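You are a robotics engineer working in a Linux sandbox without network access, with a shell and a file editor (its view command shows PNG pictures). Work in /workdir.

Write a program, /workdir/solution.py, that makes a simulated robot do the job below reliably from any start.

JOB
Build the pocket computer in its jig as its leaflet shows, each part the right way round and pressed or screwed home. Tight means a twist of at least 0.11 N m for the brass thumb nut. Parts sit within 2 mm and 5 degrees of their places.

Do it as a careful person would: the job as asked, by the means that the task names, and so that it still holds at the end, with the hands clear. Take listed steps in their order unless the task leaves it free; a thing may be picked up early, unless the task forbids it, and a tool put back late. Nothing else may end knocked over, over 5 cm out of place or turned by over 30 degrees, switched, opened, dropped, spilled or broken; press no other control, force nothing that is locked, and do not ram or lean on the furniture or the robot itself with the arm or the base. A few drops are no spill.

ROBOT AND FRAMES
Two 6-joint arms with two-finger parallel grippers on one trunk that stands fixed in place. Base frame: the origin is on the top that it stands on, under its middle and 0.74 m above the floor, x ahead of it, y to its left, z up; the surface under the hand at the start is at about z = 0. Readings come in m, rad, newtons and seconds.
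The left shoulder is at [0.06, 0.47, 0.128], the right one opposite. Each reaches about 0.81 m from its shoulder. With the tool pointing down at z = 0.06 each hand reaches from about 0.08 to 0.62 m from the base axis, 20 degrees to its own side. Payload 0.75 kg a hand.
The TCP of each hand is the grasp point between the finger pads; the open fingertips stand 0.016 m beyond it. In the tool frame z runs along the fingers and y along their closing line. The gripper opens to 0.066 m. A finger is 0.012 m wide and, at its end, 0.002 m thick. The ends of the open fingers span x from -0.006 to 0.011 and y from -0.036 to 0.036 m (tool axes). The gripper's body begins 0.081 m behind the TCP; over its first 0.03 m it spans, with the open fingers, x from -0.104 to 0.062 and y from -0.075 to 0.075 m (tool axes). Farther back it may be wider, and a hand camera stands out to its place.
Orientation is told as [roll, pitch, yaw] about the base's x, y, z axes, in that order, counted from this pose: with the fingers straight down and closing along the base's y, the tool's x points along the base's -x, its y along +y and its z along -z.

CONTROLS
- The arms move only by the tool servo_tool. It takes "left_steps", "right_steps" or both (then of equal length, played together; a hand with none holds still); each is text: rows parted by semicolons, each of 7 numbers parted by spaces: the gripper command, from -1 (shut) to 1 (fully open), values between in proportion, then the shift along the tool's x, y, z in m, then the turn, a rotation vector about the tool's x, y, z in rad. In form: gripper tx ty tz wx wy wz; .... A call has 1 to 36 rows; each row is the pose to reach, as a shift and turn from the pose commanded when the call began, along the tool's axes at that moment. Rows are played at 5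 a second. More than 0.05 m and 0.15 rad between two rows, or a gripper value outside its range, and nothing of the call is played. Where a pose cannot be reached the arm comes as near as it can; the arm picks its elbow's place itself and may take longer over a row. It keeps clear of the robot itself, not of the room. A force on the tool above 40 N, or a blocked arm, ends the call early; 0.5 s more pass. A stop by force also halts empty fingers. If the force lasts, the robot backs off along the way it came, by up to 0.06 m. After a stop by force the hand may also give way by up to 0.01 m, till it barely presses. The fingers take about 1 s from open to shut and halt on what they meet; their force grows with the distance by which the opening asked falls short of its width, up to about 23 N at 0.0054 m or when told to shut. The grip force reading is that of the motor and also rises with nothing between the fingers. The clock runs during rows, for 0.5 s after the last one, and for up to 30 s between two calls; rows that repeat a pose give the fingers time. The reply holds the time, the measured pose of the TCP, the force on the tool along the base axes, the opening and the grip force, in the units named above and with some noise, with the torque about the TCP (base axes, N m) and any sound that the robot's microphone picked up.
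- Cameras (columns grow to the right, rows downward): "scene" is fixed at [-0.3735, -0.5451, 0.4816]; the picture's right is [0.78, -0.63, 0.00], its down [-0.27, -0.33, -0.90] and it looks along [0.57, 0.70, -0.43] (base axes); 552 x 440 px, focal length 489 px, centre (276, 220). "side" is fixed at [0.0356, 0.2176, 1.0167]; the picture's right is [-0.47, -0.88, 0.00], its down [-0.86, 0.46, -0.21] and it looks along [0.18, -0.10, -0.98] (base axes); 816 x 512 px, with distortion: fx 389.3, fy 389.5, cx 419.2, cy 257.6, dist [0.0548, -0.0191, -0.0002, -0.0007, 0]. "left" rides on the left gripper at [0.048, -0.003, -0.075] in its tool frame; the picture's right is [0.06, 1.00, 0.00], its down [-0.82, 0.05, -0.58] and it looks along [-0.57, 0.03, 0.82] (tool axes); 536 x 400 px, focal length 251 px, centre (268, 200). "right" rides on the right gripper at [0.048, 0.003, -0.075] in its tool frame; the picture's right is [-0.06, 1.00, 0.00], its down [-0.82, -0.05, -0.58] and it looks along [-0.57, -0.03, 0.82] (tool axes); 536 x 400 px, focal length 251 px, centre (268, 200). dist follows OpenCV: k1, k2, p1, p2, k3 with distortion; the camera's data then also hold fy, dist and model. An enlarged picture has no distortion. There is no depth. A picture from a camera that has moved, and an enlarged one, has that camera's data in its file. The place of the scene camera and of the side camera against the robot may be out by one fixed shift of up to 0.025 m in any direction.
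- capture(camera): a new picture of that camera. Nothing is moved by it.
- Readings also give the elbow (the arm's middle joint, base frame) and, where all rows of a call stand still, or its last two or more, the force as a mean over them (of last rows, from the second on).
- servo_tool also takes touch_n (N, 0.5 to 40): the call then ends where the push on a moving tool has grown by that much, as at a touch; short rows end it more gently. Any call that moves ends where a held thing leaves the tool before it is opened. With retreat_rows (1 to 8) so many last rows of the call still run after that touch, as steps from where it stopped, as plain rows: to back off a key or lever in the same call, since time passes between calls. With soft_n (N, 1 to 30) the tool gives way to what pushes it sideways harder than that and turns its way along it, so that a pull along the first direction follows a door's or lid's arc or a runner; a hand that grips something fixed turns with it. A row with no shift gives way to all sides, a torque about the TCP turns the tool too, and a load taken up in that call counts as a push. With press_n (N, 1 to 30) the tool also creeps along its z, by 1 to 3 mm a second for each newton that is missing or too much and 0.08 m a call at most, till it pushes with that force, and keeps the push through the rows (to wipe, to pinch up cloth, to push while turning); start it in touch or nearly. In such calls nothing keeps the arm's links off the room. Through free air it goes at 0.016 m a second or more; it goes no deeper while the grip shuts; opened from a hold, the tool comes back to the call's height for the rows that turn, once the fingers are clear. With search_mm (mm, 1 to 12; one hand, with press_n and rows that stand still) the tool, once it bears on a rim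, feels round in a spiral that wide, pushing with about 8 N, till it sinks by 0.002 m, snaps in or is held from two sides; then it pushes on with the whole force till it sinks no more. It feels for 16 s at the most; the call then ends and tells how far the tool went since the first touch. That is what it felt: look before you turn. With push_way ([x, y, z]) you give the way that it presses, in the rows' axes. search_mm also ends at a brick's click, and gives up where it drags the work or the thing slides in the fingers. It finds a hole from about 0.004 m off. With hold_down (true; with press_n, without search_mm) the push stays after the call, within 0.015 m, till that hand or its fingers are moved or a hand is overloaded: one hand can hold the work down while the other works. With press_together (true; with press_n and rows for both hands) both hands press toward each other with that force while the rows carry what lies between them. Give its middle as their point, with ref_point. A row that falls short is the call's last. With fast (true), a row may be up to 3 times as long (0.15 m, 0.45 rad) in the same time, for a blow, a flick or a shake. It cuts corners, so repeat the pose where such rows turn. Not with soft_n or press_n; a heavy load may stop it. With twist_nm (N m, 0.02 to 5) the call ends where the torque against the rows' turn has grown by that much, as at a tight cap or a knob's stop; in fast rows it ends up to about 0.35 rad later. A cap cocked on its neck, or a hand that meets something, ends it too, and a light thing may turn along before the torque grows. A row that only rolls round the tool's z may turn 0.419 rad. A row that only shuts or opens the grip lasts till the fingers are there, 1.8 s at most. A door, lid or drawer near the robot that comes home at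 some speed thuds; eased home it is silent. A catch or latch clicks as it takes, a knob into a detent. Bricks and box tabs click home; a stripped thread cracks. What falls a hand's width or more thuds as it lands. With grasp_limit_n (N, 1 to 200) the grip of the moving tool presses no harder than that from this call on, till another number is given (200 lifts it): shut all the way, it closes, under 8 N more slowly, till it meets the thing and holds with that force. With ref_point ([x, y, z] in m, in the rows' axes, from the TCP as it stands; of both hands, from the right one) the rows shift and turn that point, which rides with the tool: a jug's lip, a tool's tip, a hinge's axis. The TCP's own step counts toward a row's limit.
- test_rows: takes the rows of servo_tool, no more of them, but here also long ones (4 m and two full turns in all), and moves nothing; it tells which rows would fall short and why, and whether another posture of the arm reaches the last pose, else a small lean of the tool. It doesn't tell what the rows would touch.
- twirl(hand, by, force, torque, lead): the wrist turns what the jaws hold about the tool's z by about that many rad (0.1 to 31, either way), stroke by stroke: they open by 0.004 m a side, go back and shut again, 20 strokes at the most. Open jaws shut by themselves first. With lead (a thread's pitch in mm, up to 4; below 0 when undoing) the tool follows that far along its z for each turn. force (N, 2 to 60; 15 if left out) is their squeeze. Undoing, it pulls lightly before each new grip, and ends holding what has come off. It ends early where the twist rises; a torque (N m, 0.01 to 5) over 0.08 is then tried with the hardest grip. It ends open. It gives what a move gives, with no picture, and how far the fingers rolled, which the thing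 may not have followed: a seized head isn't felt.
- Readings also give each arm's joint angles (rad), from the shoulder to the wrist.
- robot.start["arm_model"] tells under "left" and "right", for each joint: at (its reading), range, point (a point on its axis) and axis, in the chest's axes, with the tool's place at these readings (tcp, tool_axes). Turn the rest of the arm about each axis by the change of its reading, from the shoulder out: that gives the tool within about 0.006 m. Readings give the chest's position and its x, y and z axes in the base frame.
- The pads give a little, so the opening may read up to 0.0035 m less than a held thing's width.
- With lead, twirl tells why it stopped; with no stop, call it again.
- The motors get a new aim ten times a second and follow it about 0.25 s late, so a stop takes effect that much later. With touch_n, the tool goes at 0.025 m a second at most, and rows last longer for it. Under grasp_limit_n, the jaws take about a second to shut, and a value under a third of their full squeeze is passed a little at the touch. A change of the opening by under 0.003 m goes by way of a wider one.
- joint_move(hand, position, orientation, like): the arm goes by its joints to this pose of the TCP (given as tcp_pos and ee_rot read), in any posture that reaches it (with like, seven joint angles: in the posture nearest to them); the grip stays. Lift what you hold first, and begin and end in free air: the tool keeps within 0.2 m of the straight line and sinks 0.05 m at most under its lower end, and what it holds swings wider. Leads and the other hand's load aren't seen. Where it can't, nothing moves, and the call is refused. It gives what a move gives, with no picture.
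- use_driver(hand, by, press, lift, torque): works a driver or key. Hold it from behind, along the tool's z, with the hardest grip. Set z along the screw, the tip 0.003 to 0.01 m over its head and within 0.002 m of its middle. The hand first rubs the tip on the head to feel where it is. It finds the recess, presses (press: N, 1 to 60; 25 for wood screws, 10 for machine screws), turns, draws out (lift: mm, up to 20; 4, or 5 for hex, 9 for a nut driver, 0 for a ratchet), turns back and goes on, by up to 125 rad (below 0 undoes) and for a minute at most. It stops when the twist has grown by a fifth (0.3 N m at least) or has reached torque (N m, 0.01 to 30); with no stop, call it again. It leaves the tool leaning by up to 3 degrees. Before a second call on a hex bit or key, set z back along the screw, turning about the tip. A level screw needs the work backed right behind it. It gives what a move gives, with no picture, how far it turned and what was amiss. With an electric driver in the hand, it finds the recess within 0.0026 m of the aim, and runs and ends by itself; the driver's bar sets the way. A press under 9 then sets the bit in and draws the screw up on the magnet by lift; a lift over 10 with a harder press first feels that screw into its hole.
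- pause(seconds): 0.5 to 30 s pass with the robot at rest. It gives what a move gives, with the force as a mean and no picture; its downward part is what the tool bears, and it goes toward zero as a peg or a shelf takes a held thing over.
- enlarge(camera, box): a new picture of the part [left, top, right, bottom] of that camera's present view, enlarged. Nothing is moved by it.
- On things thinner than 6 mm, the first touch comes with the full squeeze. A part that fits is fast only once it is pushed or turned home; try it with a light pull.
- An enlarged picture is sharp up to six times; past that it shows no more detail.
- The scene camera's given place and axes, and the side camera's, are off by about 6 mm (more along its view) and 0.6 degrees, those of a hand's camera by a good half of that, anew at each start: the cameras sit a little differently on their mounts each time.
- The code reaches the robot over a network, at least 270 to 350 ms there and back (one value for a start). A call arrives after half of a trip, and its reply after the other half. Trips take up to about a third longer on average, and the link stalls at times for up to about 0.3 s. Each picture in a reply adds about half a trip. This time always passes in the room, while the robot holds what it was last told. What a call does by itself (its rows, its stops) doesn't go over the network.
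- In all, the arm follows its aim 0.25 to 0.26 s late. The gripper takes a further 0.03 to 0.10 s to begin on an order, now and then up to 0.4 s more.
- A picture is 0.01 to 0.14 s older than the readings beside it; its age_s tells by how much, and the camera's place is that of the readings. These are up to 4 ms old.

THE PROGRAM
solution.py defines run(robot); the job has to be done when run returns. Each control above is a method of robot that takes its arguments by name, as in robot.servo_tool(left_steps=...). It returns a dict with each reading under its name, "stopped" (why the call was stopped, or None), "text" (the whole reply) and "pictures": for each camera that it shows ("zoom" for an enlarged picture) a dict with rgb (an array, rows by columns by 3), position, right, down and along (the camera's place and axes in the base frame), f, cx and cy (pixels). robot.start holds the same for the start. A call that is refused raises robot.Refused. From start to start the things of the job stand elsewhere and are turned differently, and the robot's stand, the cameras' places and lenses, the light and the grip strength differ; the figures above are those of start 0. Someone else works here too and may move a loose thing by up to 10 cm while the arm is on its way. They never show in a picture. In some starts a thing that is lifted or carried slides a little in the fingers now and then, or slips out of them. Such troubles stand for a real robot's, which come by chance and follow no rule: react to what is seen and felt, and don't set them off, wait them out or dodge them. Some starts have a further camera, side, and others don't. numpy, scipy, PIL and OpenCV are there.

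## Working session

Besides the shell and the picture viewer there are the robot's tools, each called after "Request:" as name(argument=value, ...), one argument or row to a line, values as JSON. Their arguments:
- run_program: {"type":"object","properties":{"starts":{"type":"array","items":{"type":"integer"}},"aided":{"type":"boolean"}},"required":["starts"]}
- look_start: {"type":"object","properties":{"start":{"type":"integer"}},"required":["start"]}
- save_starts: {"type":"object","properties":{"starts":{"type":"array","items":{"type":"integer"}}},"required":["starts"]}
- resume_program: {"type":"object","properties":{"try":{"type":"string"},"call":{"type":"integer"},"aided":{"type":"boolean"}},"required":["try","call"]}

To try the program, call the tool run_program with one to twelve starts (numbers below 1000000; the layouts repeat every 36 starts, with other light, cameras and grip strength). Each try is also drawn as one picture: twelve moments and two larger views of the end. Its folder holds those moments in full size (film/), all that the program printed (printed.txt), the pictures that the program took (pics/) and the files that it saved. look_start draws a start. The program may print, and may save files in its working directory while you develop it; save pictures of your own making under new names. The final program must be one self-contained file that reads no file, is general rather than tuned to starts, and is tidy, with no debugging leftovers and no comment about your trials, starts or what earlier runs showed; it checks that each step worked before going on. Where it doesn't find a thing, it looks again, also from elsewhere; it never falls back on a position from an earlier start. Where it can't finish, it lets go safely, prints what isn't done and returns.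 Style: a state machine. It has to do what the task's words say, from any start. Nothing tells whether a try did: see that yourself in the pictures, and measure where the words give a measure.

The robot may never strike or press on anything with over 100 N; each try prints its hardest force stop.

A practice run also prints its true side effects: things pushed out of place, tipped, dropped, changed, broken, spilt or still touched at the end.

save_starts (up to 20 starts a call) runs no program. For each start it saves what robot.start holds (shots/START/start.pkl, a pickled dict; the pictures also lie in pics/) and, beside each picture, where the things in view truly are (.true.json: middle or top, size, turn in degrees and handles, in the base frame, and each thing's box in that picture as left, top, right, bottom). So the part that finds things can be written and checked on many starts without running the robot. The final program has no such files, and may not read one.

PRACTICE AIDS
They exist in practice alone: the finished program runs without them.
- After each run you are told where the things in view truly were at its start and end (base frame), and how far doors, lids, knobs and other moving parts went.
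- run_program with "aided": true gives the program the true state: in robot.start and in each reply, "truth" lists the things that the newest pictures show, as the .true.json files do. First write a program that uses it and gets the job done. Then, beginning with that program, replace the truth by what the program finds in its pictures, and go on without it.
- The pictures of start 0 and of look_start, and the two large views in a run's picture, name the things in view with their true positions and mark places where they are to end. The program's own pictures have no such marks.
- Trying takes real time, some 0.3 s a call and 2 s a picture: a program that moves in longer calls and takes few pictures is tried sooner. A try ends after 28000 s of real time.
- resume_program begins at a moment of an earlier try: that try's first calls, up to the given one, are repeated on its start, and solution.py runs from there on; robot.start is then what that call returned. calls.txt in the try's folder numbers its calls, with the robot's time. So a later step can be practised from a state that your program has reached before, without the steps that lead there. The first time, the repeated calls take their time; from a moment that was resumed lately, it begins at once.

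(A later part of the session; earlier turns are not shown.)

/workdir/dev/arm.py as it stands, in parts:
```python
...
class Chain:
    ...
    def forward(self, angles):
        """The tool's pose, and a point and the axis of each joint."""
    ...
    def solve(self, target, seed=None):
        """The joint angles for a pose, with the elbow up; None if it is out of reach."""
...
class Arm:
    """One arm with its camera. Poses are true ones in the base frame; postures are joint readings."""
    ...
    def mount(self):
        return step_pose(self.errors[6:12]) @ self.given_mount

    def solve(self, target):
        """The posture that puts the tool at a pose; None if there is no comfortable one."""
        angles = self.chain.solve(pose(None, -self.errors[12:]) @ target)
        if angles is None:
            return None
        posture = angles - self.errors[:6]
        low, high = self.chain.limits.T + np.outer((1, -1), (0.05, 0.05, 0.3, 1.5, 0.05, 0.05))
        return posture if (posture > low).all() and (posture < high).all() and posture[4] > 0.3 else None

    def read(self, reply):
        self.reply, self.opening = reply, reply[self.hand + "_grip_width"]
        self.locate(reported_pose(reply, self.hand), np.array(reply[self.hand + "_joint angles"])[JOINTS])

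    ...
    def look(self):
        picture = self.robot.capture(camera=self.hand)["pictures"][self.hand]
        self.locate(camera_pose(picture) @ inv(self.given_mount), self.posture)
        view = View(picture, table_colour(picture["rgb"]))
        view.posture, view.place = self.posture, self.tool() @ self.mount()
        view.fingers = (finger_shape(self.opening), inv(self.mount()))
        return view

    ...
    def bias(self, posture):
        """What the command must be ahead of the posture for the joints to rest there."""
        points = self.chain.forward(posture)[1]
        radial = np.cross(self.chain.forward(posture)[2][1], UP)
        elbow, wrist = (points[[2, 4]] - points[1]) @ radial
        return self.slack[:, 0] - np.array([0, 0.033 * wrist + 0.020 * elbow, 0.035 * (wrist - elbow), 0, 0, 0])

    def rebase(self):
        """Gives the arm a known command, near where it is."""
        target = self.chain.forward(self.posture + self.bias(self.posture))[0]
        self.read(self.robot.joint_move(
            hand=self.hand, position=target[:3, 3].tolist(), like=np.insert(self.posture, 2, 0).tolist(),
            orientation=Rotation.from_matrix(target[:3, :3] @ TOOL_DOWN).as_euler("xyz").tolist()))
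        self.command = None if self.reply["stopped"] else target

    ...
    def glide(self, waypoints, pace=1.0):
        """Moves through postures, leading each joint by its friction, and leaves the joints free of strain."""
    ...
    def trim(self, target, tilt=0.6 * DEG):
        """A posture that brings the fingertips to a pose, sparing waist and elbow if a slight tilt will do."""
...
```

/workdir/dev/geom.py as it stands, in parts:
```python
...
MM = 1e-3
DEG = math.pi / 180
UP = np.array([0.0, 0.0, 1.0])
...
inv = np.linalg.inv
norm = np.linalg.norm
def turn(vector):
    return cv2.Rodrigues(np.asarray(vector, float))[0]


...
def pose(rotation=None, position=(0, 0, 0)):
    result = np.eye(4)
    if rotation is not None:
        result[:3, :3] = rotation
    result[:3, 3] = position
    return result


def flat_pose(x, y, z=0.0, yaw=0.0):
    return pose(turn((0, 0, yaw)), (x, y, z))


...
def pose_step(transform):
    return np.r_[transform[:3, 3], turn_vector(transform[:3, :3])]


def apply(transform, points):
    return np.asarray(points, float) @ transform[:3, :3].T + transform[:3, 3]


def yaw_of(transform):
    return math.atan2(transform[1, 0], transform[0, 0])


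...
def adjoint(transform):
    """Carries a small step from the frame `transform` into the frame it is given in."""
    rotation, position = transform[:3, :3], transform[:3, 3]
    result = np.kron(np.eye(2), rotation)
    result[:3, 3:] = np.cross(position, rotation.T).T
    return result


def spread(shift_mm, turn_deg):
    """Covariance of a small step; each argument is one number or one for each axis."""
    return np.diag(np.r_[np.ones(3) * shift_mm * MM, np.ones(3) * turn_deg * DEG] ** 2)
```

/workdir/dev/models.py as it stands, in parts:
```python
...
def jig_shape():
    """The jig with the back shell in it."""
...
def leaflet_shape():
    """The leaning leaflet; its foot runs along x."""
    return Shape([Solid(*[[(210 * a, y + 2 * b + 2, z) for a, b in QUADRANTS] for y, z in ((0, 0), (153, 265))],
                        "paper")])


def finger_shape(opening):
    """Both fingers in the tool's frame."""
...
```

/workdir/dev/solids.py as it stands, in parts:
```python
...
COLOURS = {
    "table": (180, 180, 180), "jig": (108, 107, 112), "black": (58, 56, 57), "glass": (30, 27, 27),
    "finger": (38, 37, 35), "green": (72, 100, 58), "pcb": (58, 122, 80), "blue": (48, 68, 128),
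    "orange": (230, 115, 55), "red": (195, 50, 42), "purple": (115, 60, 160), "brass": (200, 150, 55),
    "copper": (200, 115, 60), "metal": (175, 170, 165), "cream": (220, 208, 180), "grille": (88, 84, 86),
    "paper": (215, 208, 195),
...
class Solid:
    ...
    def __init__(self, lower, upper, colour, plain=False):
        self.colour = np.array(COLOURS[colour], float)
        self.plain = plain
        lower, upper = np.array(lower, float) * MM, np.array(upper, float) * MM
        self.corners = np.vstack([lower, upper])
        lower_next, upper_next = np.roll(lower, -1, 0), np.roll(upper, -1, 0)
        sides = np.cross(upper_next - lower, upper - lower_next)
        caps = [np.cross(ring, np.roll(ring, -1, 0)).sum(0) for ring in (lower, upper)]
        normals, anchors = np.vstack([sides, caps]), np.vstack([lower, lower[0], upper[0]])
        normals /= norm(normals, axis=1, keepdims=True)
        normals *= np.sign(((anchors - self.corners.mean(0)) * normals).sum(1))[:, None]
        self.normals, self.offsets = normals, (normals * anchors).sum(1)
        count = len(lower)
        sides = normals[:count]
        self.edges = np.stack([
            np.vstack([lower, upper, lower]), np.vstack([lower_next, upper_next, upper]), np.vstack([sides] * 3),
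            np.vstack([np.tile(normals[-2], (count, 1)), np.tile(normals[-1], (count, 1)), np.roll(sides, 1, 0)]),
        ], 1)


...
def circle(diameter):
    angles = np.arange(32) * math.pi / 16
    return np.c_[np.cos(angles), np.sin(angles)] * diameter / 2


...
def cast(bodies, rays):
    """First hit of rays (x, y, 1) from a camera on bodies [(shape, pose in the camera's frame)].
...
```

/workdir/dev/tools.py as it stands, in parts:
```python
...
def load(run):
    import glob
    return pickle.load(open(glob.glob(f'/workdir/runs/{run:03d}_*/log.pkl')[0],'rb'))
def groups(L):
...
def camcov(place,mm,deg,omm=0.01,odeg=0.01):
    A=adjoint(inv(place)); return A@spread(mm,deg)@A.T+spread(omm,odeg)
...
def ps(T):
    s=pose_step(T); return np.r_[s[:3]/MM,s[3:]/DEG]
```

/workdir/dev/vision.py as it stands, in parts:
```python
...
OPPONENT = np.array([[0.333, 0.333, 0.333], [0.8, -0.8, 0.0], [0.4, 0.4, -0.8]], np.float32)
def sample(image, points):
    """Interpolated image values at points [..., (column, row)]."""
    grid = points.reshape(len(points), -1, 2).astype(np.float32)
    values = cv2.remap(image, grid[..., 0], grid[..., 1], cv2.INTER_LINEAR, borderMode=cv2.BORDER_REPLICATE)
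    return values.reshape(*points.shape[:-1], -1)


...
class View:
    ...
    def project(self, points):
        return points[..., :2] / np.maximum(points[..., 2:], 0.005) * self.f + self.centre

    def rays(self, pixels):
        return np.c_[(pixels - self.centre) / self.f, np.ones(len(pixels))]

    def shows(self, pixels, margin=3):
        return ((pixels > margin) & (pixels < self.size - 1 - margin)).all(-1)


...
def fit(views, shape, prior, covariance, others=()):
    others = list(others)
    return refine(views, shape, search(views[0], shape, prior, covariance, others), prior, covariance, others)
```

```bash
cd /workdir/dev && python3 - <<'E'
import re
s=open('arm.py').read()
s=s.replace('''        low, high = self.chain.limits.T + np.outer((1, -1), (0.05, 0.05, 0.3, 1.5, 0.05, 0.05))
        return posture if (posture > low).all() and (posture < high).all() and posture[4] > 0.3 else None
''','''        low = np.maximum(self.chain.limits[:, 0] + 0.06, (-np.inf, -np.inf, 0.55, -1.2, 0.3, -np.inf))
        high = np.minimum(self.chain.limits[:, 1] - 0.06, (np.inf, np.inf, np.inf, 1.2, np.inf, np.inf))
        return posture if (posture > low).all() and (posture < high).all() else None
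''')
s=s.replace('''        points = self.chain.forward(posture)[1]
        radial = np.cross(self.chain.forward(posture)[2][1], UP)
        elbow, wrist = (points[[2, 4]] - points[1]) @ radial
        return self.slack[:, 0] - np.array([0, 0.033 * wrist + 0.020 * elbow, 0.035 * (wrist - elbow), 0, 0, 0])
''','''        _, points, axes = self.chain.forward(posture)
        elbow, wrist = (points[[2, 4]] - points[1]) @ np.cross(axes[1], UP)
        return self.slack[:, 0] - np.array([0, 0.030 * (wrist + elbow), 0.032 * (wrist - elbow), 0, 0, 0])
''')
open('arm.py','w').write(s)
s=open('solids.py').read()
s=s.replace('''        self.colour = np.array(COLOURS[colour], float)
        self.plain = plain
''','''        self.material, self.colour, self.plain = colour, np.array(COLOURS[colour], float), plain
''')
open('solids.py','w').write(s)
E
cat > finder.py <<'E'
from arm import *

# ---------------------------------------------------------------------------- finding things


def shades(rgb):
    """Logarithmic brightness and two measures of hue."""
    opponent = rgb @ OPPONENT.T
    return np.concatenate([np.log(opponent[..., :1] + 20), opponent[..., 1:] / (opponent[..., :1] + 25)], -1)


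def resemblance(shade, material):
    """How much shades look like a material, from 0 to 1."""
    expected = shades(np.array(COLOURS[material], np.float32))
    saturation = norm(expected[1:])
    along = expected[1:] / saturation if saturation > 0.01 else np.array([1, 0], np.float32)
    brighter, hue = shade[..., 0] - expected[0], shade[..., 1:] - expected[1:]
    distance = ((brighter / 0.33) ** 2 + (hue @ along / (0.07 + 0.35 * saturation)) ** 2
                + (hue @ (along[::-1] * (1, -1)) / (0.07 + 0.15 * saturation)) ** 2)
    return (1 / (1 + (distance / 4) ** 2)).astype(np.float32)


class Pattern:
    """A shape as seen from above, for finding it in a picture that is mapped onto the bench."""

    def __init__(self, shape, period):
        self.radius = norm(shape.corners[:, :2], axis=1).max()
        self.cell = np.clip(self.radius / 14, 1.3 * MM, 3 * MM)
        self.half = int((self.radius + 0.012) / self.cell) + 1
        axis = np.arange(-self.half, self.half + 1) * self.cell
        x, y = np.meshgrid(axis, axis)
        depth, _, solid, _ = cast([(shape, pose(np.diag([1.0, -1, -1]), (0, 0, 5)))],
                                  np.c_[x.ravel() / 5, -y.ravel() / 5, np.ones(x.size)])
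        self.height = np.median(5 - depth[solid >= 0])
        material = np.array([s.material for s in shape.solids] + ["table"])[solid].reshape(x.shape)
        gap = cv2.distanceTransform((material == "table").astype(np.uint8), cv2.DIST_L2, 3) * self.cell
        masks = {name: material == name for name in set(material.ravel()) - {"table"}}
        self.materials = sorted(masks, key=lambda name: -masks[name].sum())[:3]
        shares = np.array([masks[name].sum() for name in self.materials]) ** 0.5
        layers = [masks[name] / masks[name].sum() * 0.65 * share / shares.sum()
                  for name, share in zip(self.materials, shares)]
        rim = (gap > 0.002 + 0.15 * self.height) & (gap < 0.008 + 0.3 * self.height)
        self.materials.append("table")
        self.layers = np.dstack(layers + [0.35 * rim / rim.sum()]).astype(np.float32)
        count = max(1, int(period * self.radius / (2.5 * self.cell)))
        self.yaws = np.arange(count) * period / count

    def matches(self, view, hidden, low, high, count):
        """The best poses on the bench between two corners."""
        x, y = np.meshgrid(*[np.arange(a - self.half * self.cell, b + self.half * self.cell, self.cell)
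                             for a, b in zip(low, high)])
        pixels = view.project(apply(inv(view.place), np.dstack([x, y, np.full_like(x, self.height)])))
        seen = view.shows(pixels, 0) & (sample(hidden, pixels / 4)[..., 0] < 0.5)
        if seen.sum() < 50:
            return []
        left, top, width, height = cv2.boundingRect(seen.astype(np.uint8))
        crop = np.s_[max(top - self.half, 0):top + height + self.half, max(left - self.half, 0):left + width + self.half]
        x, y, pixels, seen = x[crop], y[crop], pixels[crop], seen[crop]
        if min(x.shape) <= 2 * self.half:
            return []
        shade = shades(sample(view.rgb, pixels))
        maps = np.dstack([np.where(seen, resemblance(shade, name), np.float32(0.35)) for name in self.materials])
        scores = np.array([cv2.matchTemplate(maps, cv2.warpAffine(
            self.layers, cv2.getRotationMatrix2D((self.half, self.half), -yaw / DEG, 1), self.layers.shape[:2]),
            cv2.TM_CCORR) for yaw in self.yaws])
        best, found = scores.max(0), []
        while len(found) < count and best.max() > 0.5:
            row, column = np.unravel_index(best.argmax(), best.shape)
            middle = row + self.half, column + self.half
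            found.append((best.max(), flat_pose(x[middle], y[middle], 0, self.yaws[scores[:, row, column].argmax()])))
            cv2.circle(best, (int(column), int(row)), int(0.7 * self.radius / self.cell), 0, -1)
        return found


def hidden_pixels(view, bodies):
    """Where bodies cover the picture, at a quarter of its size."""
    columns, rows = np.meshgrid(*[np.arange(0, size, 4) for size in view.size])
    covered = cast(bodies, view.rays(np.c_[columns.ravel(), rows.ravel()]))[1] >= 0
    return covered.reshape(rows.shape).astype(np.float32)


def likeness(view, shape, place, others):
    """How well the picture has the shape's colours, and what share of the shape is in sight."""
    outline = view.project(apply(place, shape.corners))
    low, high = np.maximum(outline.min(0), -view.size), np.minimum(outline.max(0), 2 * view.size)
    step = max(math.sqrt(max(np.prod(high - low), 1) / 4000), 0.7)
    pixels = np.dstack(np.meshgrid(*[np.arange(a, b, step) for a, b in zip(low, high)])).reshape(-1, 2)
    depth, _, solid, _ = cast([(shape, place)], view.rays(pixels))
    shown = np.flatnonzero((solid >= 0) & view.shows(pixels, 0))
    shown = shown[cast(others, view.rays(pixels[shown]))[0] > depth[shown]]
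    if len(shown) < 10:
        return 0.0, 0.0
    shade = shades(sample(view.rgb, pixels[shown]))
    material = np.array([s.material for s in shape.solids])[solid[shown]]
    names, counts = np.unique(material, return_counts=True)
    means = [resemblance(shade[material == name], name).mean() + 0.02 for name in names]
    return math.exp(np.average(np.log(means), weights=counts ** 0.3)), len(shown) / (solid >= 0).sum()
E
cat > t2.py <<'E'
from tools import *
from finder import *
import json,glob
J=jig_shape(); P=Pattern(J,2*math.pi); print(P.materials,P.height,len(P.yaws),P.cell)
ims=[]
for s in (7,13,26):
    L=pickle.load(open(f'/workdir/runs/007_start{s}/log.pkl','rb'))
    class R: start=L[0][2]
    for g in groups(L)[::6]:
        if g['tag']!='cal': continue
        A=Arm(R,g['hand']); v=g['views'][0]; v.place=g['T']; fg=(finger_shape(.066),inv(A.mount()))
        t=time.time(); M=P.matches(v,hidden_pixels(v,[fg]),(.05,-.25),(.45,.3),2); t1=time.time()-t
        out=[]
        for sc,W in M:
            Pl=inv(v.place)@W; F=fit([v],J,Pl,camcov(Pl,1,.1)+spread((5,5,15),(4,4,4)),[fg]); out.append((round(float(sc),2),ps(W)[[0,1,5]],round(F.support,2),np.round(likeness(v,J,F.place,[fg]),2)))
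        print(s,g['hand'],round(t1,2),out)
E
python3 t2.py
```

```text
[np.str_('green'), np.str_('jig'), np.str_('black'), 'table'] 0.008899999995009011 112 0.003
7 left 0.56 [(0.88, array([254.,   5., -90.]), 0.98, array([0.88, 1.  ])), (0.61, array([  50.  , -190.  ,   80.36]), 0.16, array([0.44, 1.  ]))]
7 left 0.52 [(0.87, array([254.,  -7., -90.]), 0.97, array([0.94, 0.94])), (0.64, array([ 305.  , -190.  , -154.29]), 0.06, array([0.42, 1.  ]))]
7 left 0.52 [(0.77, array([410.  , 194.  , -93.21]), 0.22, array([0.56, 1.  ])), (0.76, array([248.,  -1., -90.]), 0.97, array([0.92, 0.69]))]
7 left 0.53 [(0.84, array([251.,  -7., -90.]), 0.98, array([0.93, 0.9 ])), (0.61, array([  62.  , -232.  , -154.29]), 0.09, array([0.39, 0.98]))]
7 right 0.54 [(0.85, array([248.  , -19.  , -96.43]), 0.94, array([0.92, 0.94])), (0.66, array([380.  , 248.  ,  54.64]), 0.18, array([0.56, 1.  ]))]
7 right 0.53 [(0.8, array([230.  , -10.  , -93.21]), 0.96, array([0.94, 0.71])), (0.68, array([ 431.  , -244.  ,  -64.29]), 0.23, array([0.4, 1. ]))]
7 right 0.55 [(0.81, array([239.  ,  -1.  , -93.21]), 0.96, array([0.92, 0.57])), (0.77, array([356.  , 179.  ,  80.36]), 0.2, array([0.49, 1.  ]))]
13 left 0.55 [(0.8, array([239., -31., -90.]), 0.98, array([0.88, 0.99])), (0.64, array([  80.  , -250.  ,   64.29]), 0.09, array([0.38, 1.  ]))]
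13 left 0.52 [(0.86, array([239.  , -10.  , -86.79]), 0.98, array([0.94, 0.92])), (0.67, array([ 392.  , -226.  ,  -61.07]), 0.14, array([0.45, 1.  ]))]
13 left 0.53 [(0.77, array([239.  ,   5.  , -86.79]), 0.96, array([0.92, 0.67])), (0.71, array([368.  , 203.  , -77.14]), 0.28, array([0.59, 1.  ]))]
13 left 0.53 [(0.85, array([239.  ,  -7.  , -86.79]), 0.98, array([0.94, 0.92])), (0.64, array([  77., -250.,   90.]), 0.06, array([0.42, 1.  ]))]
13 right 0.55 [(0.87, array([242.,  17., -90.]), 0.98, array([0.91, 0.99])), (0.76, array([350.  , 248.  ,  83.57]), 0.15, array([0.47, 1.  ]))]
13 right 0.52 [(0.79, array([239.,  11., -90.]), 0.98, array([0.94, 0.68])), (0.63, array([ 392.  , -184.  ,  -61.07]), 0.17, array([0.34, 1.  ]))]
13 right 0.55 [(0.85, array([245.,   8., -90.]), 0.95, array([0.9 , 0.73])), (0.78, array([395.  , 230.  , -80.36]), 0.29, array([0.45, 1.  ]))]
26 left 0.55 [(0.8, array([233., -28., -90.]), 0.96, array([0.91, 1.  ])), (0.59, array([326.  , -19.  ,  99.64]), 0.27, array([0.63, 0.83]))]
26 left 0.52 [(0.86, array([236.  , -10.  , -86.79]), 0.96, array([0.94, 0.91])), (0.64, array([329.  , -13.  ,  83.57]), 0.36, array([0.66, 0.95]))]
26 left 0.52 [(0.78, array([239.,   2., -90.]), 0.96, array([0.91, 0.64])), (0.74, array([386.  , 242.  , -73.93]), 0.28, array([0.55, 0.99]))]
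26 left 0.52 [(0.86, array([233., -10., -90.]), 0.96, array([0.94, 0.93])), (0.62, array([  50.  , -235.  ,  -77.14]), 0.09, array([0.35, 1.  ]))]
26 right 0.54 [(0.81, array([257.  , -22.  , -93.21]), 0.92, array([0.9 , 0.95])), (0.65, array([224.  , 200.  , 106.07]), 0.19, array([0.46, 1.  ]))]
26 right 0.52 [(0.83, array([248., -25., -90.]), 0.95, array([0.92, 0.86])), (0.62, array([ 383.  , -118.  , -115.71]), 0.21, array([0.42, 1.  ]))]
26 right 0.55 [(0.82, array([248., -13., -90.]), 0.97, array([0.93, 0.56])), (0.78, array([401.  , 218.  , -73.93]), 0.24, array([0.45, 1.  ]))]
```

```bash
cd /workdir/dev && ls ../runs/007_start7/pics | head -12 | tr '\n' ' '; head -8 ../runs/007_start7/calls.txt | cut -c1-150; cat > bench.py <<'E'
from finder import *

# ---------------------------------------------------------------------------- the bench

HAND_SPHERES = np.array([(0, y, -88, 30) for y in (-55, -27, 0, 27, 55)] + [
    (48, 0, -82, 18), (-80, 0, -108, 32), (-45, 0, -112, 26), (0, 0, -135, 35), (0, 0, -185, 40)]) * MM
FINGER_SPHERES = np.array([(2, 18, -48, 26), (3, 9, -14, 15), (4, 3, 9, 7)]) * MM
MAST = [((0, 0, 0), (0, 0, 0.02), 0.044), ((0, 0, 0.02), (0, 0, 0.07), 0.034), ((0, 0, 0.08), (-0.17, 0, 0.55), 0.021)]
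SIGHT_LINE = np.array([-0.24, 0.0, 0.97])       # in the tool's frame: the camera's clear view past the fingers
ARM_ERRORS = np.r_[np.array([1.8, 0.5, 0.5, 3.5, 2.5, 2.0]) * DEG, [4 * MM] * 3, [0.3 * DEG] * 3, [2 * MM] * 3]


class Setback(Exception):
    """A step did not go as planned."""


def upright(x, y, z, yaw=0.0):
    """The tool's pose with the fingers straight down."""
    return flat_pose(x, y, z, yaw) @ pose(TOOL_DOWN)


def raised(place, height):
    return pose(None, UP * height) @ place


def camera_doubt(place, shift_mm, turn_deg):
    """Covariance of a thing's pose in a camera's frame that comes from not knowing the camera's pose."""
    carry = adjoint(inv(place))
    return carry @ spread(shift_mm, turn_deg) @ carry.T


def segment_distance(points, start, end):
    start, way = np.array(start), np.subtract(end, start)
    return norm(points - start - np.clip((points - start) @ way / (way @ way), 0, 1)[:, None] * way, axis=1)


class Thing:
    """Something on the bench; `period` is the turn after which it looks the same."""

    def __init__(self, name, shape, period=2 * math.pi):
        self.name, self.shape, self.period = name, shape, period
        self.pattern = Pattern(shape, period)
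        self.place = None


class Bench:
    """What is known of the workplace, and safe motion and seeing within it."""

    def __init__(self, robot):
        self.arms = [Arm(robot, "left"), Arm(robot, "right")]
        self.jig, self.leaflet = Thing("jig", jig_shape()), Thing("leaflet", leaflet_shape())
        self.sightings, self.finger_fits = [], []

    # -- moving safely

    def clearance(self, arm, posture, opening=OPEN, load=None, floor=-1.0):
        """The least distance of a hand and the points that it carries from anything tall."""
        tool, joints, _ = arm.chain.forward(posture + arm.errors[:6])
        fingers = FINGER_SPHERES + (0, opening / 2, 0, 0)
        spheres = np.vstack([HAND_SPHERES, fingers, fingers * (1, -1, 1, 1)])
        if load is not None:
            spheres = np.vstack([spheres, np.c_[load, np.zeros(len(load))]])
        centres, foot = apply(tool, spheres[:, :3]), joints[1] * (1, 1, 0)
        rods = MAST + [(foot, joints[1], 0.06), (joints[1], joints[2], 0.03)]
        gaps = [segment_distance(centres, start, end) - radius for start, end, radius in rods]
        gaps.append(centres[:, 2] - floor)
        if self.leaflet.place is None:
            gaps.append(np.maximum((0.44 - centres[:, 0]) * 0.866 + centres[:, 2] * 0.5, centres[:, 2] - 0.27))
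        else:
            x, y, z = apply(inv(self.leaflet.place), centres).T
            gaps.append(norm(np.maximum([z * 0.5 - y * 0.866, abs(x) - 0.21, z - 0.265, y - 0.2], 0), axis=0))
        return (np.min(gaps, 0) - spheres[:, 3]).min()

    def route(self, arm, goal, load=None):
        """Postures that lead to a goal over the parts and clear of the mast and the leaflet."""
        start = arm.posture
        height = max(arm.tool()[2, 3], arm.tool(goal)[2, 3], 0.12)
        hub = arm.solve(upright(0.25, 0.22 * arm.side, min(height, 0.24)))
        routes = [[goal], [np.r_[start[:5], goal[5]], goal], [np.r_[goal[:5], start[5]], goal],
                  [np.r_[hub[:5], (start[5] + goal[5]) / 2], goal],
                  [np.r_[hub[:5], start[5]], np.r_[hub[:5], goal[5]], goal]]

        def room(postures):
            return min(self.clearance(arm, posture, arm.opening, load, 0.035) for posture in postures)

        enough = min(0.02, room([start, goal]) - 0.002)
        return max(routes, key=lambda way: min(enough, room(np.vstack(
            [np.linspace(a, b, 14) for a, b in zip([start] + way, way)]))))

    def travel(self, arm, goal, load=None):
        """Takes a hand to a posture, after moving the other one out of its way."""
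        other = self.arms[arm is self.arms[0]]
        if other.tool()[1, 3] * other.side < 0.34 and not self.parking(arm, goal):
            self.park(other)
        if not arm.glide(self.route(arm, goal, load)):
            raise Setback(f"the {arm.hand} arm was stopped on its way")

    def parking(self, arm, goal):
        return arm.tool(goal)[1, 3] * arm.side > 0.34 and arm.tool(goal)[2, 3] > 0.19

    def park(self, arm):
        goal = arm.solve(upright(0.26, 0.38 * arm.side, 0.2))
        self.travel(arm, goal)

    def viewpoint(self, arm, point, distance, yaw=0.0):
        """A posture from which the camera has a clear view of a point, as nearly from above as it can."""
        outward = point[:2] - arm.chain.points[0, :2]
        axis = np.r_[outward[1], -outward[0], 0] / norm(outward)
        for lean in (0, 12, 24, 36, 48):
            for swing in (0, 30, -30, 60, -60, 90, -90, 135, -135, 180):
                rotation = turn(axis * lean * DEG) @ upright(0, 0, 0, yaw + swing * DEG)[:3, :3]
                posture = arm.solve(pose(rotation, point - rotation @ (arm.mount()[:3, 3] + SIGHT_LINE * distance)))
                if posture is not None and self.clearance(arm, posture, floor=0.035) > 0.02:
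                    return posture
        return None

    def look_at(self, arm, point, distance, yaw=0.0):
        posture = self.viewpoint(arm, np.array(point, float), distance, yaw)
        if posture is None:
            return None
        self.travel(arm, posture)
        return arm.look()

    # -- calibration

    def sight_jig(self, arm, view):
        """Fits the jig in a picture and improves the arm's calibration with it. False if it is not there."""
        shape = self.jig.shape
        if any(sighting[0] is arm for sighting in self.sightings):
            guesses = [self.jig.place]
        else:
            matches = self.jig.pattern.matches(view, hidden_pixels(view, [view.fingers]), (0.1, -0.25), (0.4, 0.25), 3)
            guesses = [place @ flat_pose(0, 0, 0, yaw) for _, place in matches for yaw in (0, math.pi)]
        priors = [inv(view.place) @ guess for guess in guesses]
        fits = [fit([view], shape, prior, camera_doubt(prior, 3, 1) + spread((5, 5, 12), 3), [view.fingers])
                for prior in priors]
        best = max(fits, key=lambda found: found.support, default=None)
        if best is None or best.support < 0.72 or best.count < 120:
            return False
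        if self.jig.place is None:
            seen = view.place @ best.place
            self.jig.place = flat_pose(*seen[:2, 3], 0, yaw_of(seen))
        self.sightings.append((arm, view.posture, best))
        self.calibrate()
        return True

    def sight_fingers(self, arm, view):
        """Fits the fingertips in a picture, which tells where the camera sits on the hand."""
        shape, place = view.fingers
        found = fit([view], shape, place, spread(3.5, 0.15))
        if found.support > 0.6:
            self.finger_fits.append((arm, found))

    def calibrate(self):
        """Solves for the errors of both arms and the jig's place from all sightings."""
        prior = np.r_[ARM_ERRORS, ARM_ERRORS, 1, 1, 1] ** -2.0
        for _ in range(4):
            normal = np.diag(prior)
            pull = -prior * np.r_[self.arms[0].errors, self.arms[1].errors, 0, 0, 0]
            terms = []
            for arm, posture, found in self.sightings:
                _, points, axes = arm.chain.forward(posture + arm.errors[:6])
                tool, to_jig = arm.tool(posture), adjoint(inv(self.jig.place))
                twists = np.c_[np.cross(points + arm.errors[12:], axes), axes].T
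                effect = -to_jig @ np.c_[twists, adjoint(tool), np.eye(6, 3)]
                terms.append((arm, effect, np.eye(6)[:, [0, 1, 5]],
                              pose_step(inv(self.jig.place) @ tool @ arm.mount() @ found.place),
                              4 * found.covariance + camera_doubt(found.place, 0.3, 0.08)))
            for arm, found in self.finger_fits:
                terms.append((arm, -np.eye(6, 15, 6), np.zeros((6, 3)), pose_step(arm.mount() @ found.place),
                              4 * found.covariance + spread(0.1, (1, 1, 0.1))))
            for arm, effect, jig_effect, miss, covariance in terms:
                jacobian = np.c_[effect * (arm is self.arms[0]), effect * (arm is self.arms[1]), jig_effect]
                normal += jacobian.T @ inv(covariance) @ jacobian
                pull += jacobian.T @ inv(covariance) @ miss
            change = np.linalg.solve(normal, pull)
            for arm, part in zip(self.arms, (change[:15], change[15:30])):
                arm.errors += part
            self.jig.place = self.jig.place @ flat_pose(change[30], change[31], 0, change[32])
        self.misses = [term[3] for term in terms]

    def learn_arm(self, arm):
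        """Calibrates an arm by looking at the jig from several sides."""
        first = (0.24, 0.04, 0) if self.jig.place is None else self.jig.place[:3, 3]
        for point in (first, (0.2, 0.12, 0), (0.2, -0.12, 0), (0.3, 0.0, 0)):
            view = self.look_at(arm, point, 0.33)
            if view is not None:
                self.sight_fingers(arm, view)
                view.fingers = (view.fingers[0], inv(arm.mount()))
                if self.sight_jig(arm, view):
                    break
        else:
            raise Setback("the jig was not found")
        seen = 0
        for shift, distance, yaw in ((0.12, 0.3, 0), (0.0, 0.21, 80), (0.09, 0.22, 10), (-0.03, 0.2, -80), (0, 0.2, 0)):
            view = self.look_at(arm, self.jig.place[:3, 3] + (0, shift * arm.side, 0), distance, yaw * DEG)
            if view is not None:
                self.sight_fingers(arm, view)
                seen += self.sight_jig(arm, view)
        if seen < 3:
            raise Setback(f"the {arm.hand} camera could not make out the jig")

    def survey(self, arm):
        """Pictures of an arm's half of the bench."""
        points = [(x, 0.22 * arm.side, 0) for x in (0.0, 0.11, 0.22, 0.33, 0.44, 0.55)]
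        return [view for view in (self.look_at(arm, point, 0.34) for point in points) if view is not None]
E
cat > base.py <<'E'
import numpy as np, cv2, time, pickle
from scipy.spatial.transform import Rotation as Rot
R0=np.diag([-1.,1,-1])
def Rof(e): return Rot.from_euler('xyz',e).as_matrix()@R0
def eof(R): return Rot.from_matrix(R@R0).as_euler('xyz')
def T_(R,p):
    T=np.eye(4);T[:3,:3]=R;T[:3,3]=p;return T
def rv(w): return Rot.from_rotvec(w).as_matrix()
def lg(R): return Rot.from_matrix(R).as_rotvec()
inv=np.linalg.inv
class Log:
    """wraps robot; logs every call (pictures without pixels; they lie in pics/NNN_cam.png)"""
    def __init__(s,robot):
        s.robot=robot; s.log=[('start',{},robot.start)]; s.start=robot.start; s.Refused=robot.Refused; s.tag=None
    def __getattr__(s,n):
        def f(**k):
            try: r=getattr(s.robot,n)(**k)
            except s.Refused as e:
                s.log.append((n,dict(k,tag=s.tag),dict(refused=str(e)))); raise
            c=dict(r); c['pictures']={a:{x:y for x,y in p.items() if x!='rgb'} for a,p in (r.get('pictures') or {}).items()}
            s.log.append((n,dict(k,tag=s.tag),c)); return r
        return f
    def save(s): pickle.dump(s.log,open('log.pkl','wb'))
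E
cat > ../solution.py <<'E'
import sys; sys.path.insert(0,'/workdir/dev')
from base import Log
from bench import *
import pickle,time
np.set_printoptions(precision=2,suppress=True,linewidth=170)
def run(robot):
    robot=Log(robot); t0=time.time(); out=open('out.txt','w'); U=np.r_[[MM]*3,[DEG]*3]
    B=Bench(robot); S=[]; F=[]
    try:
        for a in B.arms: a.rebase()
        for a in B.arms:
            B.learn_arm(a); print(a.hand,a.errors/np.r_[[DEG]*6,U,[MM]*3],pose_step(B.jig.place)/U,file=out)
            for v in B.survey(a): S.append((a.hand,v.posture,len(robot.log)))
        print(np.array(B.misses)/U,[(round(s[2].support,2)) for s in B.sightings],[round(f.support,2) for a,f in B.finger_fits],file=out)
        print('t',robot.log[-2][2].get('time_s'),time.time()-t0,file=out)
        rng=np.random.default_rng(0); a=B.arms[1]
        for i,(x,y,yaw) in enumerate([(.245,-.02,1.5),(.15,-.28,0),(.35,-.15,-1)]):
            a.dwell=[2,1,0][i]
            T=upright(x,y,.10,yaw); B.travel(a,a.solve(T))
            for k in range(12):
                if k in(4,8): T=pose(None,np.r_[rng.normal(size=2)*1.5*MM,-.004-.016*(k==4)])@T
                m0=apply(T,FINGERTIP)-apply(a.tool(),FINGERTIP); q0=a.posture; q=a.trim(T); a.glide([q])
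                print(i,k,'miss',m0/MM,'dq',(q-q0)*1e3,'short',(q-a.posture)*1e3,'tilt',pose_step(inv(a.tool())@T)[3:]/DEG,file=out)
            print(a.slack.T*1e3,file=out)
    finally:
        robot.save(); pickle.dump(dict(errors=[a.errors for a in B.arms],jig=B.jig.place),open('cal.pkl','wb')); out.close()
E
```

```text
000_left.json 000_left.png 000_right.json 000_right.png 000_scene.json 000_scene.png 000_side.json 000_side.png 005_left.json 005_left.png 007_left.json 007_left.png 1 1.5 s joint_move
2 2.8 s joint_move
3 7.7 s servo_tool
4 8.0 s capture
5 10.1 s servo_tool
6 10.4 s capture
7 12.4 s servo_tool
8 12.6 s capture
```

Request:
run_program(
  starts=[0,1,4,21,30,14],
  aided=true,
)

```text
start 0: the program ran to its end; ended at 172 s after 91 calls; force stops 0; side effects: none; picture: runs/008_start0/film.png
truly, at the start (base frame, m): main board middle [0.314, -0.174, 0.005], turned -98.0 degrees; round speaker middle [0.109, -0.263, 0.006], turned 160.0 degrees; middle frame middle [0.063, 0.25, 0.012], turned -134.0 degrees; processor module middle [0.396, -0.195, 0.004], turned -115.0 degrees; copper heat sink middle [0.122, 0.003, 0.005], turned -98.0 degrees; lithium cell middle [0.375, 0.19, 0.013], turned -90.0 degrees; lithium cell middle [0.426, 0.141, 0.009], turned 124.0 degrees; brass thumb nut middle [0.224, -0.006, 0.006], turned 151.0 degrees; brass thumb nut middle [0.275, -0.012, 0.006], turned -44.0 degrees; screen unit middle [0.392, 0.336, 0.006], turned -105.0 degrees; keyboard unit middle [0.381, -0.019, 0.006], turned 123.0 degrees; back shell middle [0.245, 0.15, 0.023], turned -90.0 degrees; pocket computer leaflet middle [0.572, 0.048, 0.133], turned -92.0 degrees; yellow banana plug middle [0.241,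 -0.308, 0.006], turned -1.0 degrees; black banana plug middle [0.305, -0.333, 0.006], turned -1.0 degrees; red banana plug middle [0.175, -0.288, 0.006], turned -1.0 degrees
truly, at the end (base frame, m): main board middle [0.314, -0.174, 0.005], turned -98.0 degrees; round speaker middle [0.109, -0.263, 0.006], turned 160.0 degrees; middle frame middle [0.063, 0.25, 0.012], turned -134.0 degrees; processor module middle [0.396, -0.195, 0.004], turned -115.0 degrees; copper heat sink middle [0.122, 0.003, 0.005], turned -98.0 degrees; lithium cell middle [0.375, 0.19, 0.013], turned -90.0 degrees; lithium cell middle [0.426, 0.141, 0.009], turned 124.0 degrees; brass thumb nut middle [0.224, -0.006, 0.006], turned 151.0 degrees; brass thumb nut middle [0.275, -0.012, 0.006], turned -44.0 degrees; screen unit middle [0.392, 0.336, 0.006], turned -105.0 degrees; keyboard unit middle [0.381, -0.019, 0.006], turned 123.0 degrees; black banana plug middle [0.305, -0.333, 0.006], turned -1.0 degrees; yellow banana plug middle [0.241, -0.308, 0.006], turned -1.0 degrees; red banana plug middle [0.175, -0.288, 0.006], turned -1.0 degrees; back shell middle [0.245, 0.15, 0.023], turned -90.0 degrees; pocket computer leaflet middle [0.572, 0.048, 0.133], turned -92.0 degrees

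start 1: the program ran to its end; ended at 166 s after 91 calls; force stops 0; side effects: none; picture: runs/008_start1/film.png
truly, at the start (base frame, m): main board middle [0.186, -0.184, 0.005], turned -106.0 degrees; round speaker middle [-0.007, -0.1, 0.006], turned 32.0 degrees; middle frame middle [0.207, 0.267, 0.012], turned -87.0 degrees; processor module middle [-0.004, -0.191, 0.004], turned 65.0 degrees; copper heat sink middle [0.272, -0.199, 0.005], turned -78.0 degrees; lithium cell middle [0.473, 0.243, 0.009], turned 81.0 degrees; lithium cell middle [0.034, 0.116, 0.009], turned -16.0 degrees; brass thumb nut middle [0.088, -0.24, 0.006], turned -28.0 degrees; brass thumb nut middle [0.255, -0.143, 0.006], turned 117.0 degrees; screen unit middle [0.373, 0.201, 0.006], turned -90.0 degrees; keyboard unit middle [0.268, -0.347, 0.006], turned -166.0 degrees; back shell middle [0.245, 0.0, 0.023], turned -90.0 degrees; pocket computer leaflet middle [0.567, -0.011, 0.133], turned -88.0 degrees; red banana plug middle [0.175, -0.438, 0.006], turned -1.0 degrees; yellow banana plug middle [0.241, -0.458, 0.006], turned -1.0 degrees; black banana plug middle [0.305, -0.483, 0.006], turned -1.0 degrees
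truly, at the end (base frame, m): main board middle [0.186, -0.184, 0.005], turned -106.0 degrees; round speaker middle [-0.007, -0.1, 0.006], turned 32.0 degrees; middle frame middle [0.207, 0.267, 0.012], turned -87.0 degrees; processor module middle [-0.004, -0.191, 0.004], turned 65.0 degrees; copper heat sink middle [0.272, -0.199, 0.005], turned -78.0 degrees; lithium cell middle [0.473, 0.243, 0.009], turned 81.0 degrees; lithium cell middle [0.034, 0.116, 0.009], turned -16.0 degrees; brass thumb nut middle [0.088, -0.24, 0.006], turned -28.0 degrees; brass thumb nut middle [0.255, -0.143, 0.006], turned 117.0 degrees; screen unit middle [0.373, 0.201, 0.006], turned -90.0 degrees; keyboard unit middle [0.268, -0.347, 0.006], turned -166.0 degrees; back shell middle [0.245, 0.0, 0.023], turned -90.0 degrees; pocket computer leaflet middle [0.567, -0.011, 0.133], turned -88.0 degrees; scorched board middle [0.25, 0.605, 0.008], turned -97.0 degrees; yellow banana plug middle [0.241, -0.458, 0.006], turned -1.0 degrees; red banana plug middle [0.175, -0.438, 0.006], turned -1.0 degrees

start 4: the program ran to its end; ended at 174 s after 91 calls; force stops 0; side effects: none; picture: runs/008_start4/film.png
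truly, at the start (base frame, m): main board middle [0.115, -0.191, 0.005], turned -13.0 degrees; round speaker middle [0.175, -0.114, 0.006], turned -158.0 degrees; middle frame middle [0.168, 0.192, 0.012], turned -81.0 degrees; processor module middle [0.163, -0.341, 0.004], turned -159.0 degrees; copper heat sink middle [0.437, -0.221, 0.005], turned -58.0 degrees; lithium cell middle [0.52, 0.255, 0.009], turned 30.0 degrees; lithium cell middle [0.439, 0.051, 0.009], turned -74.0 degrees; brass thumb nut middle [0.267, -0.138, 0.006], turned 3.0 degrees; brass thumb nut middle [0.347, -0.053, 0.006], turned -33.0 degrees; screen unit middle [0.376, 0.224, 0.006], turned -82.0 degrees; keyboard unit middle [0.366, -0.194, 0.006], turned -93.0 degrees; back shell middle [0.245, 0.0, 0.023], turned -90.0 degrees; pocket computer leaflet middle [0.574, 0.002, 0.133], turned -89.0 degrees; red banana plug middle [0.175, -0.438, 0.006], turned -1.0 degrees; yellow banana plug middle [0.241, -0.458, 0.006], turned -1.0 degrees; black banana plug middle [0.305, -0.483, 0.006], turned -1.0 degrees
truly, at the end (base frame, m): main board middle [0.115, -0.191, 0.005], turned -13.0 degrees; round speaker middle [0.175, -0.114, 0.006], turned -158.0 degrees; middle frame middle [0.168, 0.192, 0.012], turned -81.0 degrees; processor module middle [0.163, -0.341, 0.004], turned -159.0 degrees; copper heat sink middle [0.437, -0.221, 0.005], turned -58.0 degrees; lithium cell middle [0.52, 0.255, 0.009], turned 30.0 degrees; lithium cell middle [0.439, 0.051, 0.009], turned -74.0 degrees; brass thumb nut middle [0.267, -0.138, 0.006], turned 3.0 degrees; brass thumb nut middle [0.347, -0.053, 0.006], turned -33.0 degrees; screen unit middle [0.376, 0.224, 0.006], turned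 -82.0 degrees; keyboard unit middle [0.366, -0.194, 0.006], turned -93.0 degrees; back shell middle [0.245, 0.0, 0.023], turned -90.0 degrees; pocket computer leaflet middle [0.574, 0.002, 0.133], turned -89.0 degrees; yellow banana plug middle [0.241, -0.458, 0.006], turned -1.0 degrees; black banana plug middle [0.305, -0.483, 0.006], turned -1.0 degrees; red banana plug middle [0.175, -0.438, 0.006], turned -1.0 degrees

start 21: the program ran to its end; ended at 167 s after 91 calls; force stops 0; side effects: none; picture: runs/008_start21/film.png
truly, at the start (base frame, m): main board middle [0.084, -0.309, 0.005], turned 160.0 degrees; round speaker middle [0.227, -0.149, 0.006], turned -162.0 degrees; middle frame middle [0.148, 0.271, 0.012], turned -40.0 degrees; processor module middle [0.537, -0.225, 0.004], turned 69.0 degrees; copper heat sink middle [0.279, 0.126, 0.005], turned -8.0 degrees; lithium cell middle [0.432, -0.066, 0.009], turned 157.0 degrees; lithium cell middle [0.122, 0.004, 0.009], turned 87.0 degrees; brass thumb nut middle [0.303, -0.115, 0.006], turned -47.0 degrees; brass thumb nut middle [0.139, -0.229, 0.006], turned -57.0 degrees; screen unit middle [0.385, 0.291, 0.006], turned -129.0 degrees; keyboard unit middle [0.371, -0.248, 0.006], turned -81.0 degrees; back shell middle [0.245, 0.0, 0.023], turned -90.0 degrees; pocket computer leaflet middle [0.578, 0.039, 0.133], turned -89.0 degrees; yellow banana plug middle [0.241, -0.458, 0.006], turned -1.0 degrees; red banana plug middle [0.175, -0.438, 0.006], turned -1.0 degrees; black banana plug middle [0.305, -0.483, 0.006], turned -1.0 degrees
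truly, at the end (base frame, m): main board middle [0.084, -0.309, 0.005], turned 160.0 degrees; round speaker middle [0.227, -0.149, 0.006], turned -162.0 degrees; middle frame middle [0.148, 0.271, 0.012], turned -40.0 degrees; processor module middle [0.537, -0.225, 0.004], turned 69.0 degrees; copper heat sink middle [0.279, 0.126, 0.005], turned -8.0 degrees; lithium cell middle [0.432, -0.066, 0.009], turned 157.0 degrees; lithium cell middle [0.122, 0.004, 0.009], turned 87.0 degrees; brass thumb nut middle [0.303, -0.115, 0.006], turned -47.0 degrees; brass thumb nut middle [0.139, -0.229, 0.006], turned -57.0 degrees; screen unit middle [0.385, 0.291, 0.006], turned -129.0 degrees; keyboard unit middle [0.371, -0.248, 0.006], turned -81.0 degrees; back shell middle [0.245, 0.0, 0.023], turned -90.0 degrees; pocket computer leaflet middle [0.578, 0.039, 0.133], turned -89.0 degrees; scorched board middle [0.25, 0.605, 0.008], turned -97.0 degrees; yellow banana plug middle [0.241, -0.458, 0.006], turned -1.0 degrees; red banana plug middle [0.175, -0.438, 0.006], turned -1.0 degrees

start 30: the program ran to its end; ended at 168 s after 91 calls; force stops 0; side effects: none; picture: runs/008_start30/film.png
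truly, at the start (base frame, m): main board middle [0.028, -0.242, 0.005], turned 118.0 degrees; round speaker middle [0.264, -0.2, 0.006], turned 40.0 degrees; middle frame middle [0.068, 0.294, 0.012], turned -103.0 degrees; processor module middle [0.118, -0.18, 0.004], turned -89.0 degrees; copper heat sink middle [0.122, -0.091, 0.005], turned 171.0 degrees; lithium cell middle [0.371, 0.171, 0.009], turned -56.0 degrees; lithium cell middle [0.292, -0.037, 0.009], turned -98.0 degrees; brass thumb nut middle [0.232, -0.084, 0.006], turned 28.0 degrees; brass thumb nut middle [0.205, -0.025, 0.006], turned 90.0 degrees; screen unit middle [0.357, 0.295, 0.006], turned -85.0 degrees; keyboard unit middle [0.365, -0.106, 0.006], turned -83.0 degrees; pocket computer leaflet middle [0.527, 0.204, 0.133], turned -92.0 degrees; back shell middle [0.195, 0.1, 0.023], turned -90.0 degrees; black banana plug middle [0.255, -0.383, 0.006], turned -1.0 degrees; yellow banana plug middle [0.191, -0.358, 0.006], turned -1.0 degrees; red banana plug middle [0.125, -0.338, 0.006], turned -1.0 degrees
truly, at the end (base frame, m): main board middle [0.028, -0.242, 0.005], turned 118.0 degrees; round speaker middle [0.264, -0.2, 0.006], turned 40.0 degrees; middle frame middle [0.068, 0.294, 0.012], turned -103.0 degrees; processor module middle [0.118, -0.18, 0.004], turned -89.0 degrees; copper heat sink middle [0.122, -0.091, 0.005], turned 171.0 degrees; lithium cell middle [0.371, 0.171, 0.009], turned -56.0 degrees; lithium cell middle [0.292, -0.037, 0.009], turned -98.0 degrees; brass thumb nut middle [0.232, -0.084, 0.006], turned 28.0 degrees; brass thumb nut middle [0.205, -0.025, 0.006], turned 90.0 degrees; screen unit middle [0.357, 0.295, 0.006], turned -85.0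 degrees; keyboard unit middle [0.365, -0.106, 0.006], turned -83.0 degrees; black banana plug middle [0.255, -0.383, 0.006], turned -1.0 degrees; yellow banana plug middle [0.191, -0.358, 0.006], turned -1.0 degrees; red banana plug middle [0.125, -0.338, 0.006], turned -1.0 degrees; back shell middle [0.195, 0.1, 0.023], turned -90.0 degrees; pocket computer leaflet middle [0.527, 0.204, 0.133], turned -92.0 degrees

start 14: the program ran to its end; ended at 168 s after 90 calls; force stops 0; side effects: none; picture: runs/008_start14/film.png
truly, at the start (base frame, m): main board middle [0.058, -0.152, 0.005], turned -107.0 degrees; round speaker middle [0.175, -0.296, 0.006], turned 144.0 degrees; middle frame middle [-0.005, 0.203, 0.012], turned 34.0 degrees; processor module middle [0.082, -0.285, 0.004], turned -102.0 degrees; copper heat sink middle [0.359, -0.143, 0.005], turned -86.0 degrees; lithium cell middle [0.288, -0.089, 0.009], turned -91.0 degrees; lithium cell middle [0.224, -0.172, 0.009], turned 104.0 degrees; brass thumb nut middle [0.162, -0.361, 0.006], turned 177.0 degrees; brass thumb nut middle [0.254, -0.246, 0.006], turned -138.0 degrees; screen unit middle [0.295, 0.261, 0.006], turned -60.0 degrees; keyboard unit middle [0.361, -0.27, 0.006], turned -132.0 degrees; black banana plug middle [0.255, -0.483, 0.006], turned -1.0 degrees; yellow banana plug middle [0.191, -0.458, 0.006], turned -1.0 degrees; dock leaflet middle [0.399, 0.745, 0.133], turned -90.0 degrees; red banana plug middle [0.125, -0.438, 0.006], turned -1.0 degrees; scorched board middle [0.2, 0.605, 0.008], turned -97.0 degrees
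truly, at the end (base frame, m): main board middle [0.058, -0.152, 0.005], turned -107.0 degrees; round speaker middle [0.175, -0.296, 0.006], turned 144.0 degrees; middle frame middle [-0.005, 0.203, 0.012], turned 34.0 degrees; processor module middle [0.082, -0.285, 0.004], turned -102.0 degrees; copper heat sink middle [0.359, -0.143, 0.005], turned -86.0 degrees; lithium cell middle [0.288, -0.089, 0.009], turned -91.0 degrees; lithium cell middle [0.224, -0.172, 0.009], turned 104.0 degrees; brass thumb nut middle [0.162, -0.361, 0.006], turned 177.0 degrees; brass thumb nut middle [0.254, -0.246, 0.006], turned -138.0 degrees; screen unit middle [0.295, 0.261, 0.006], turned -60.0 degrees; keyboard unit middle [0.361, -0.27, 0.006], turned -132.0 degrees; back shell middle [0.195, 0.0, 0.023], turned -90.0 degrees; pocket computer leaflet middle [0.511, 0.062, 0.133], turned -84.0 degrees; scorched board middle [0.2, 0.605, 0.008], turned -97.0 degrees; yellow banana plug middle [0.191, -0.458, 0.006], turned -1.0 degrees; black banana plug middle [0.255, -0.483, 0.006], turned -1.0 degrees
```

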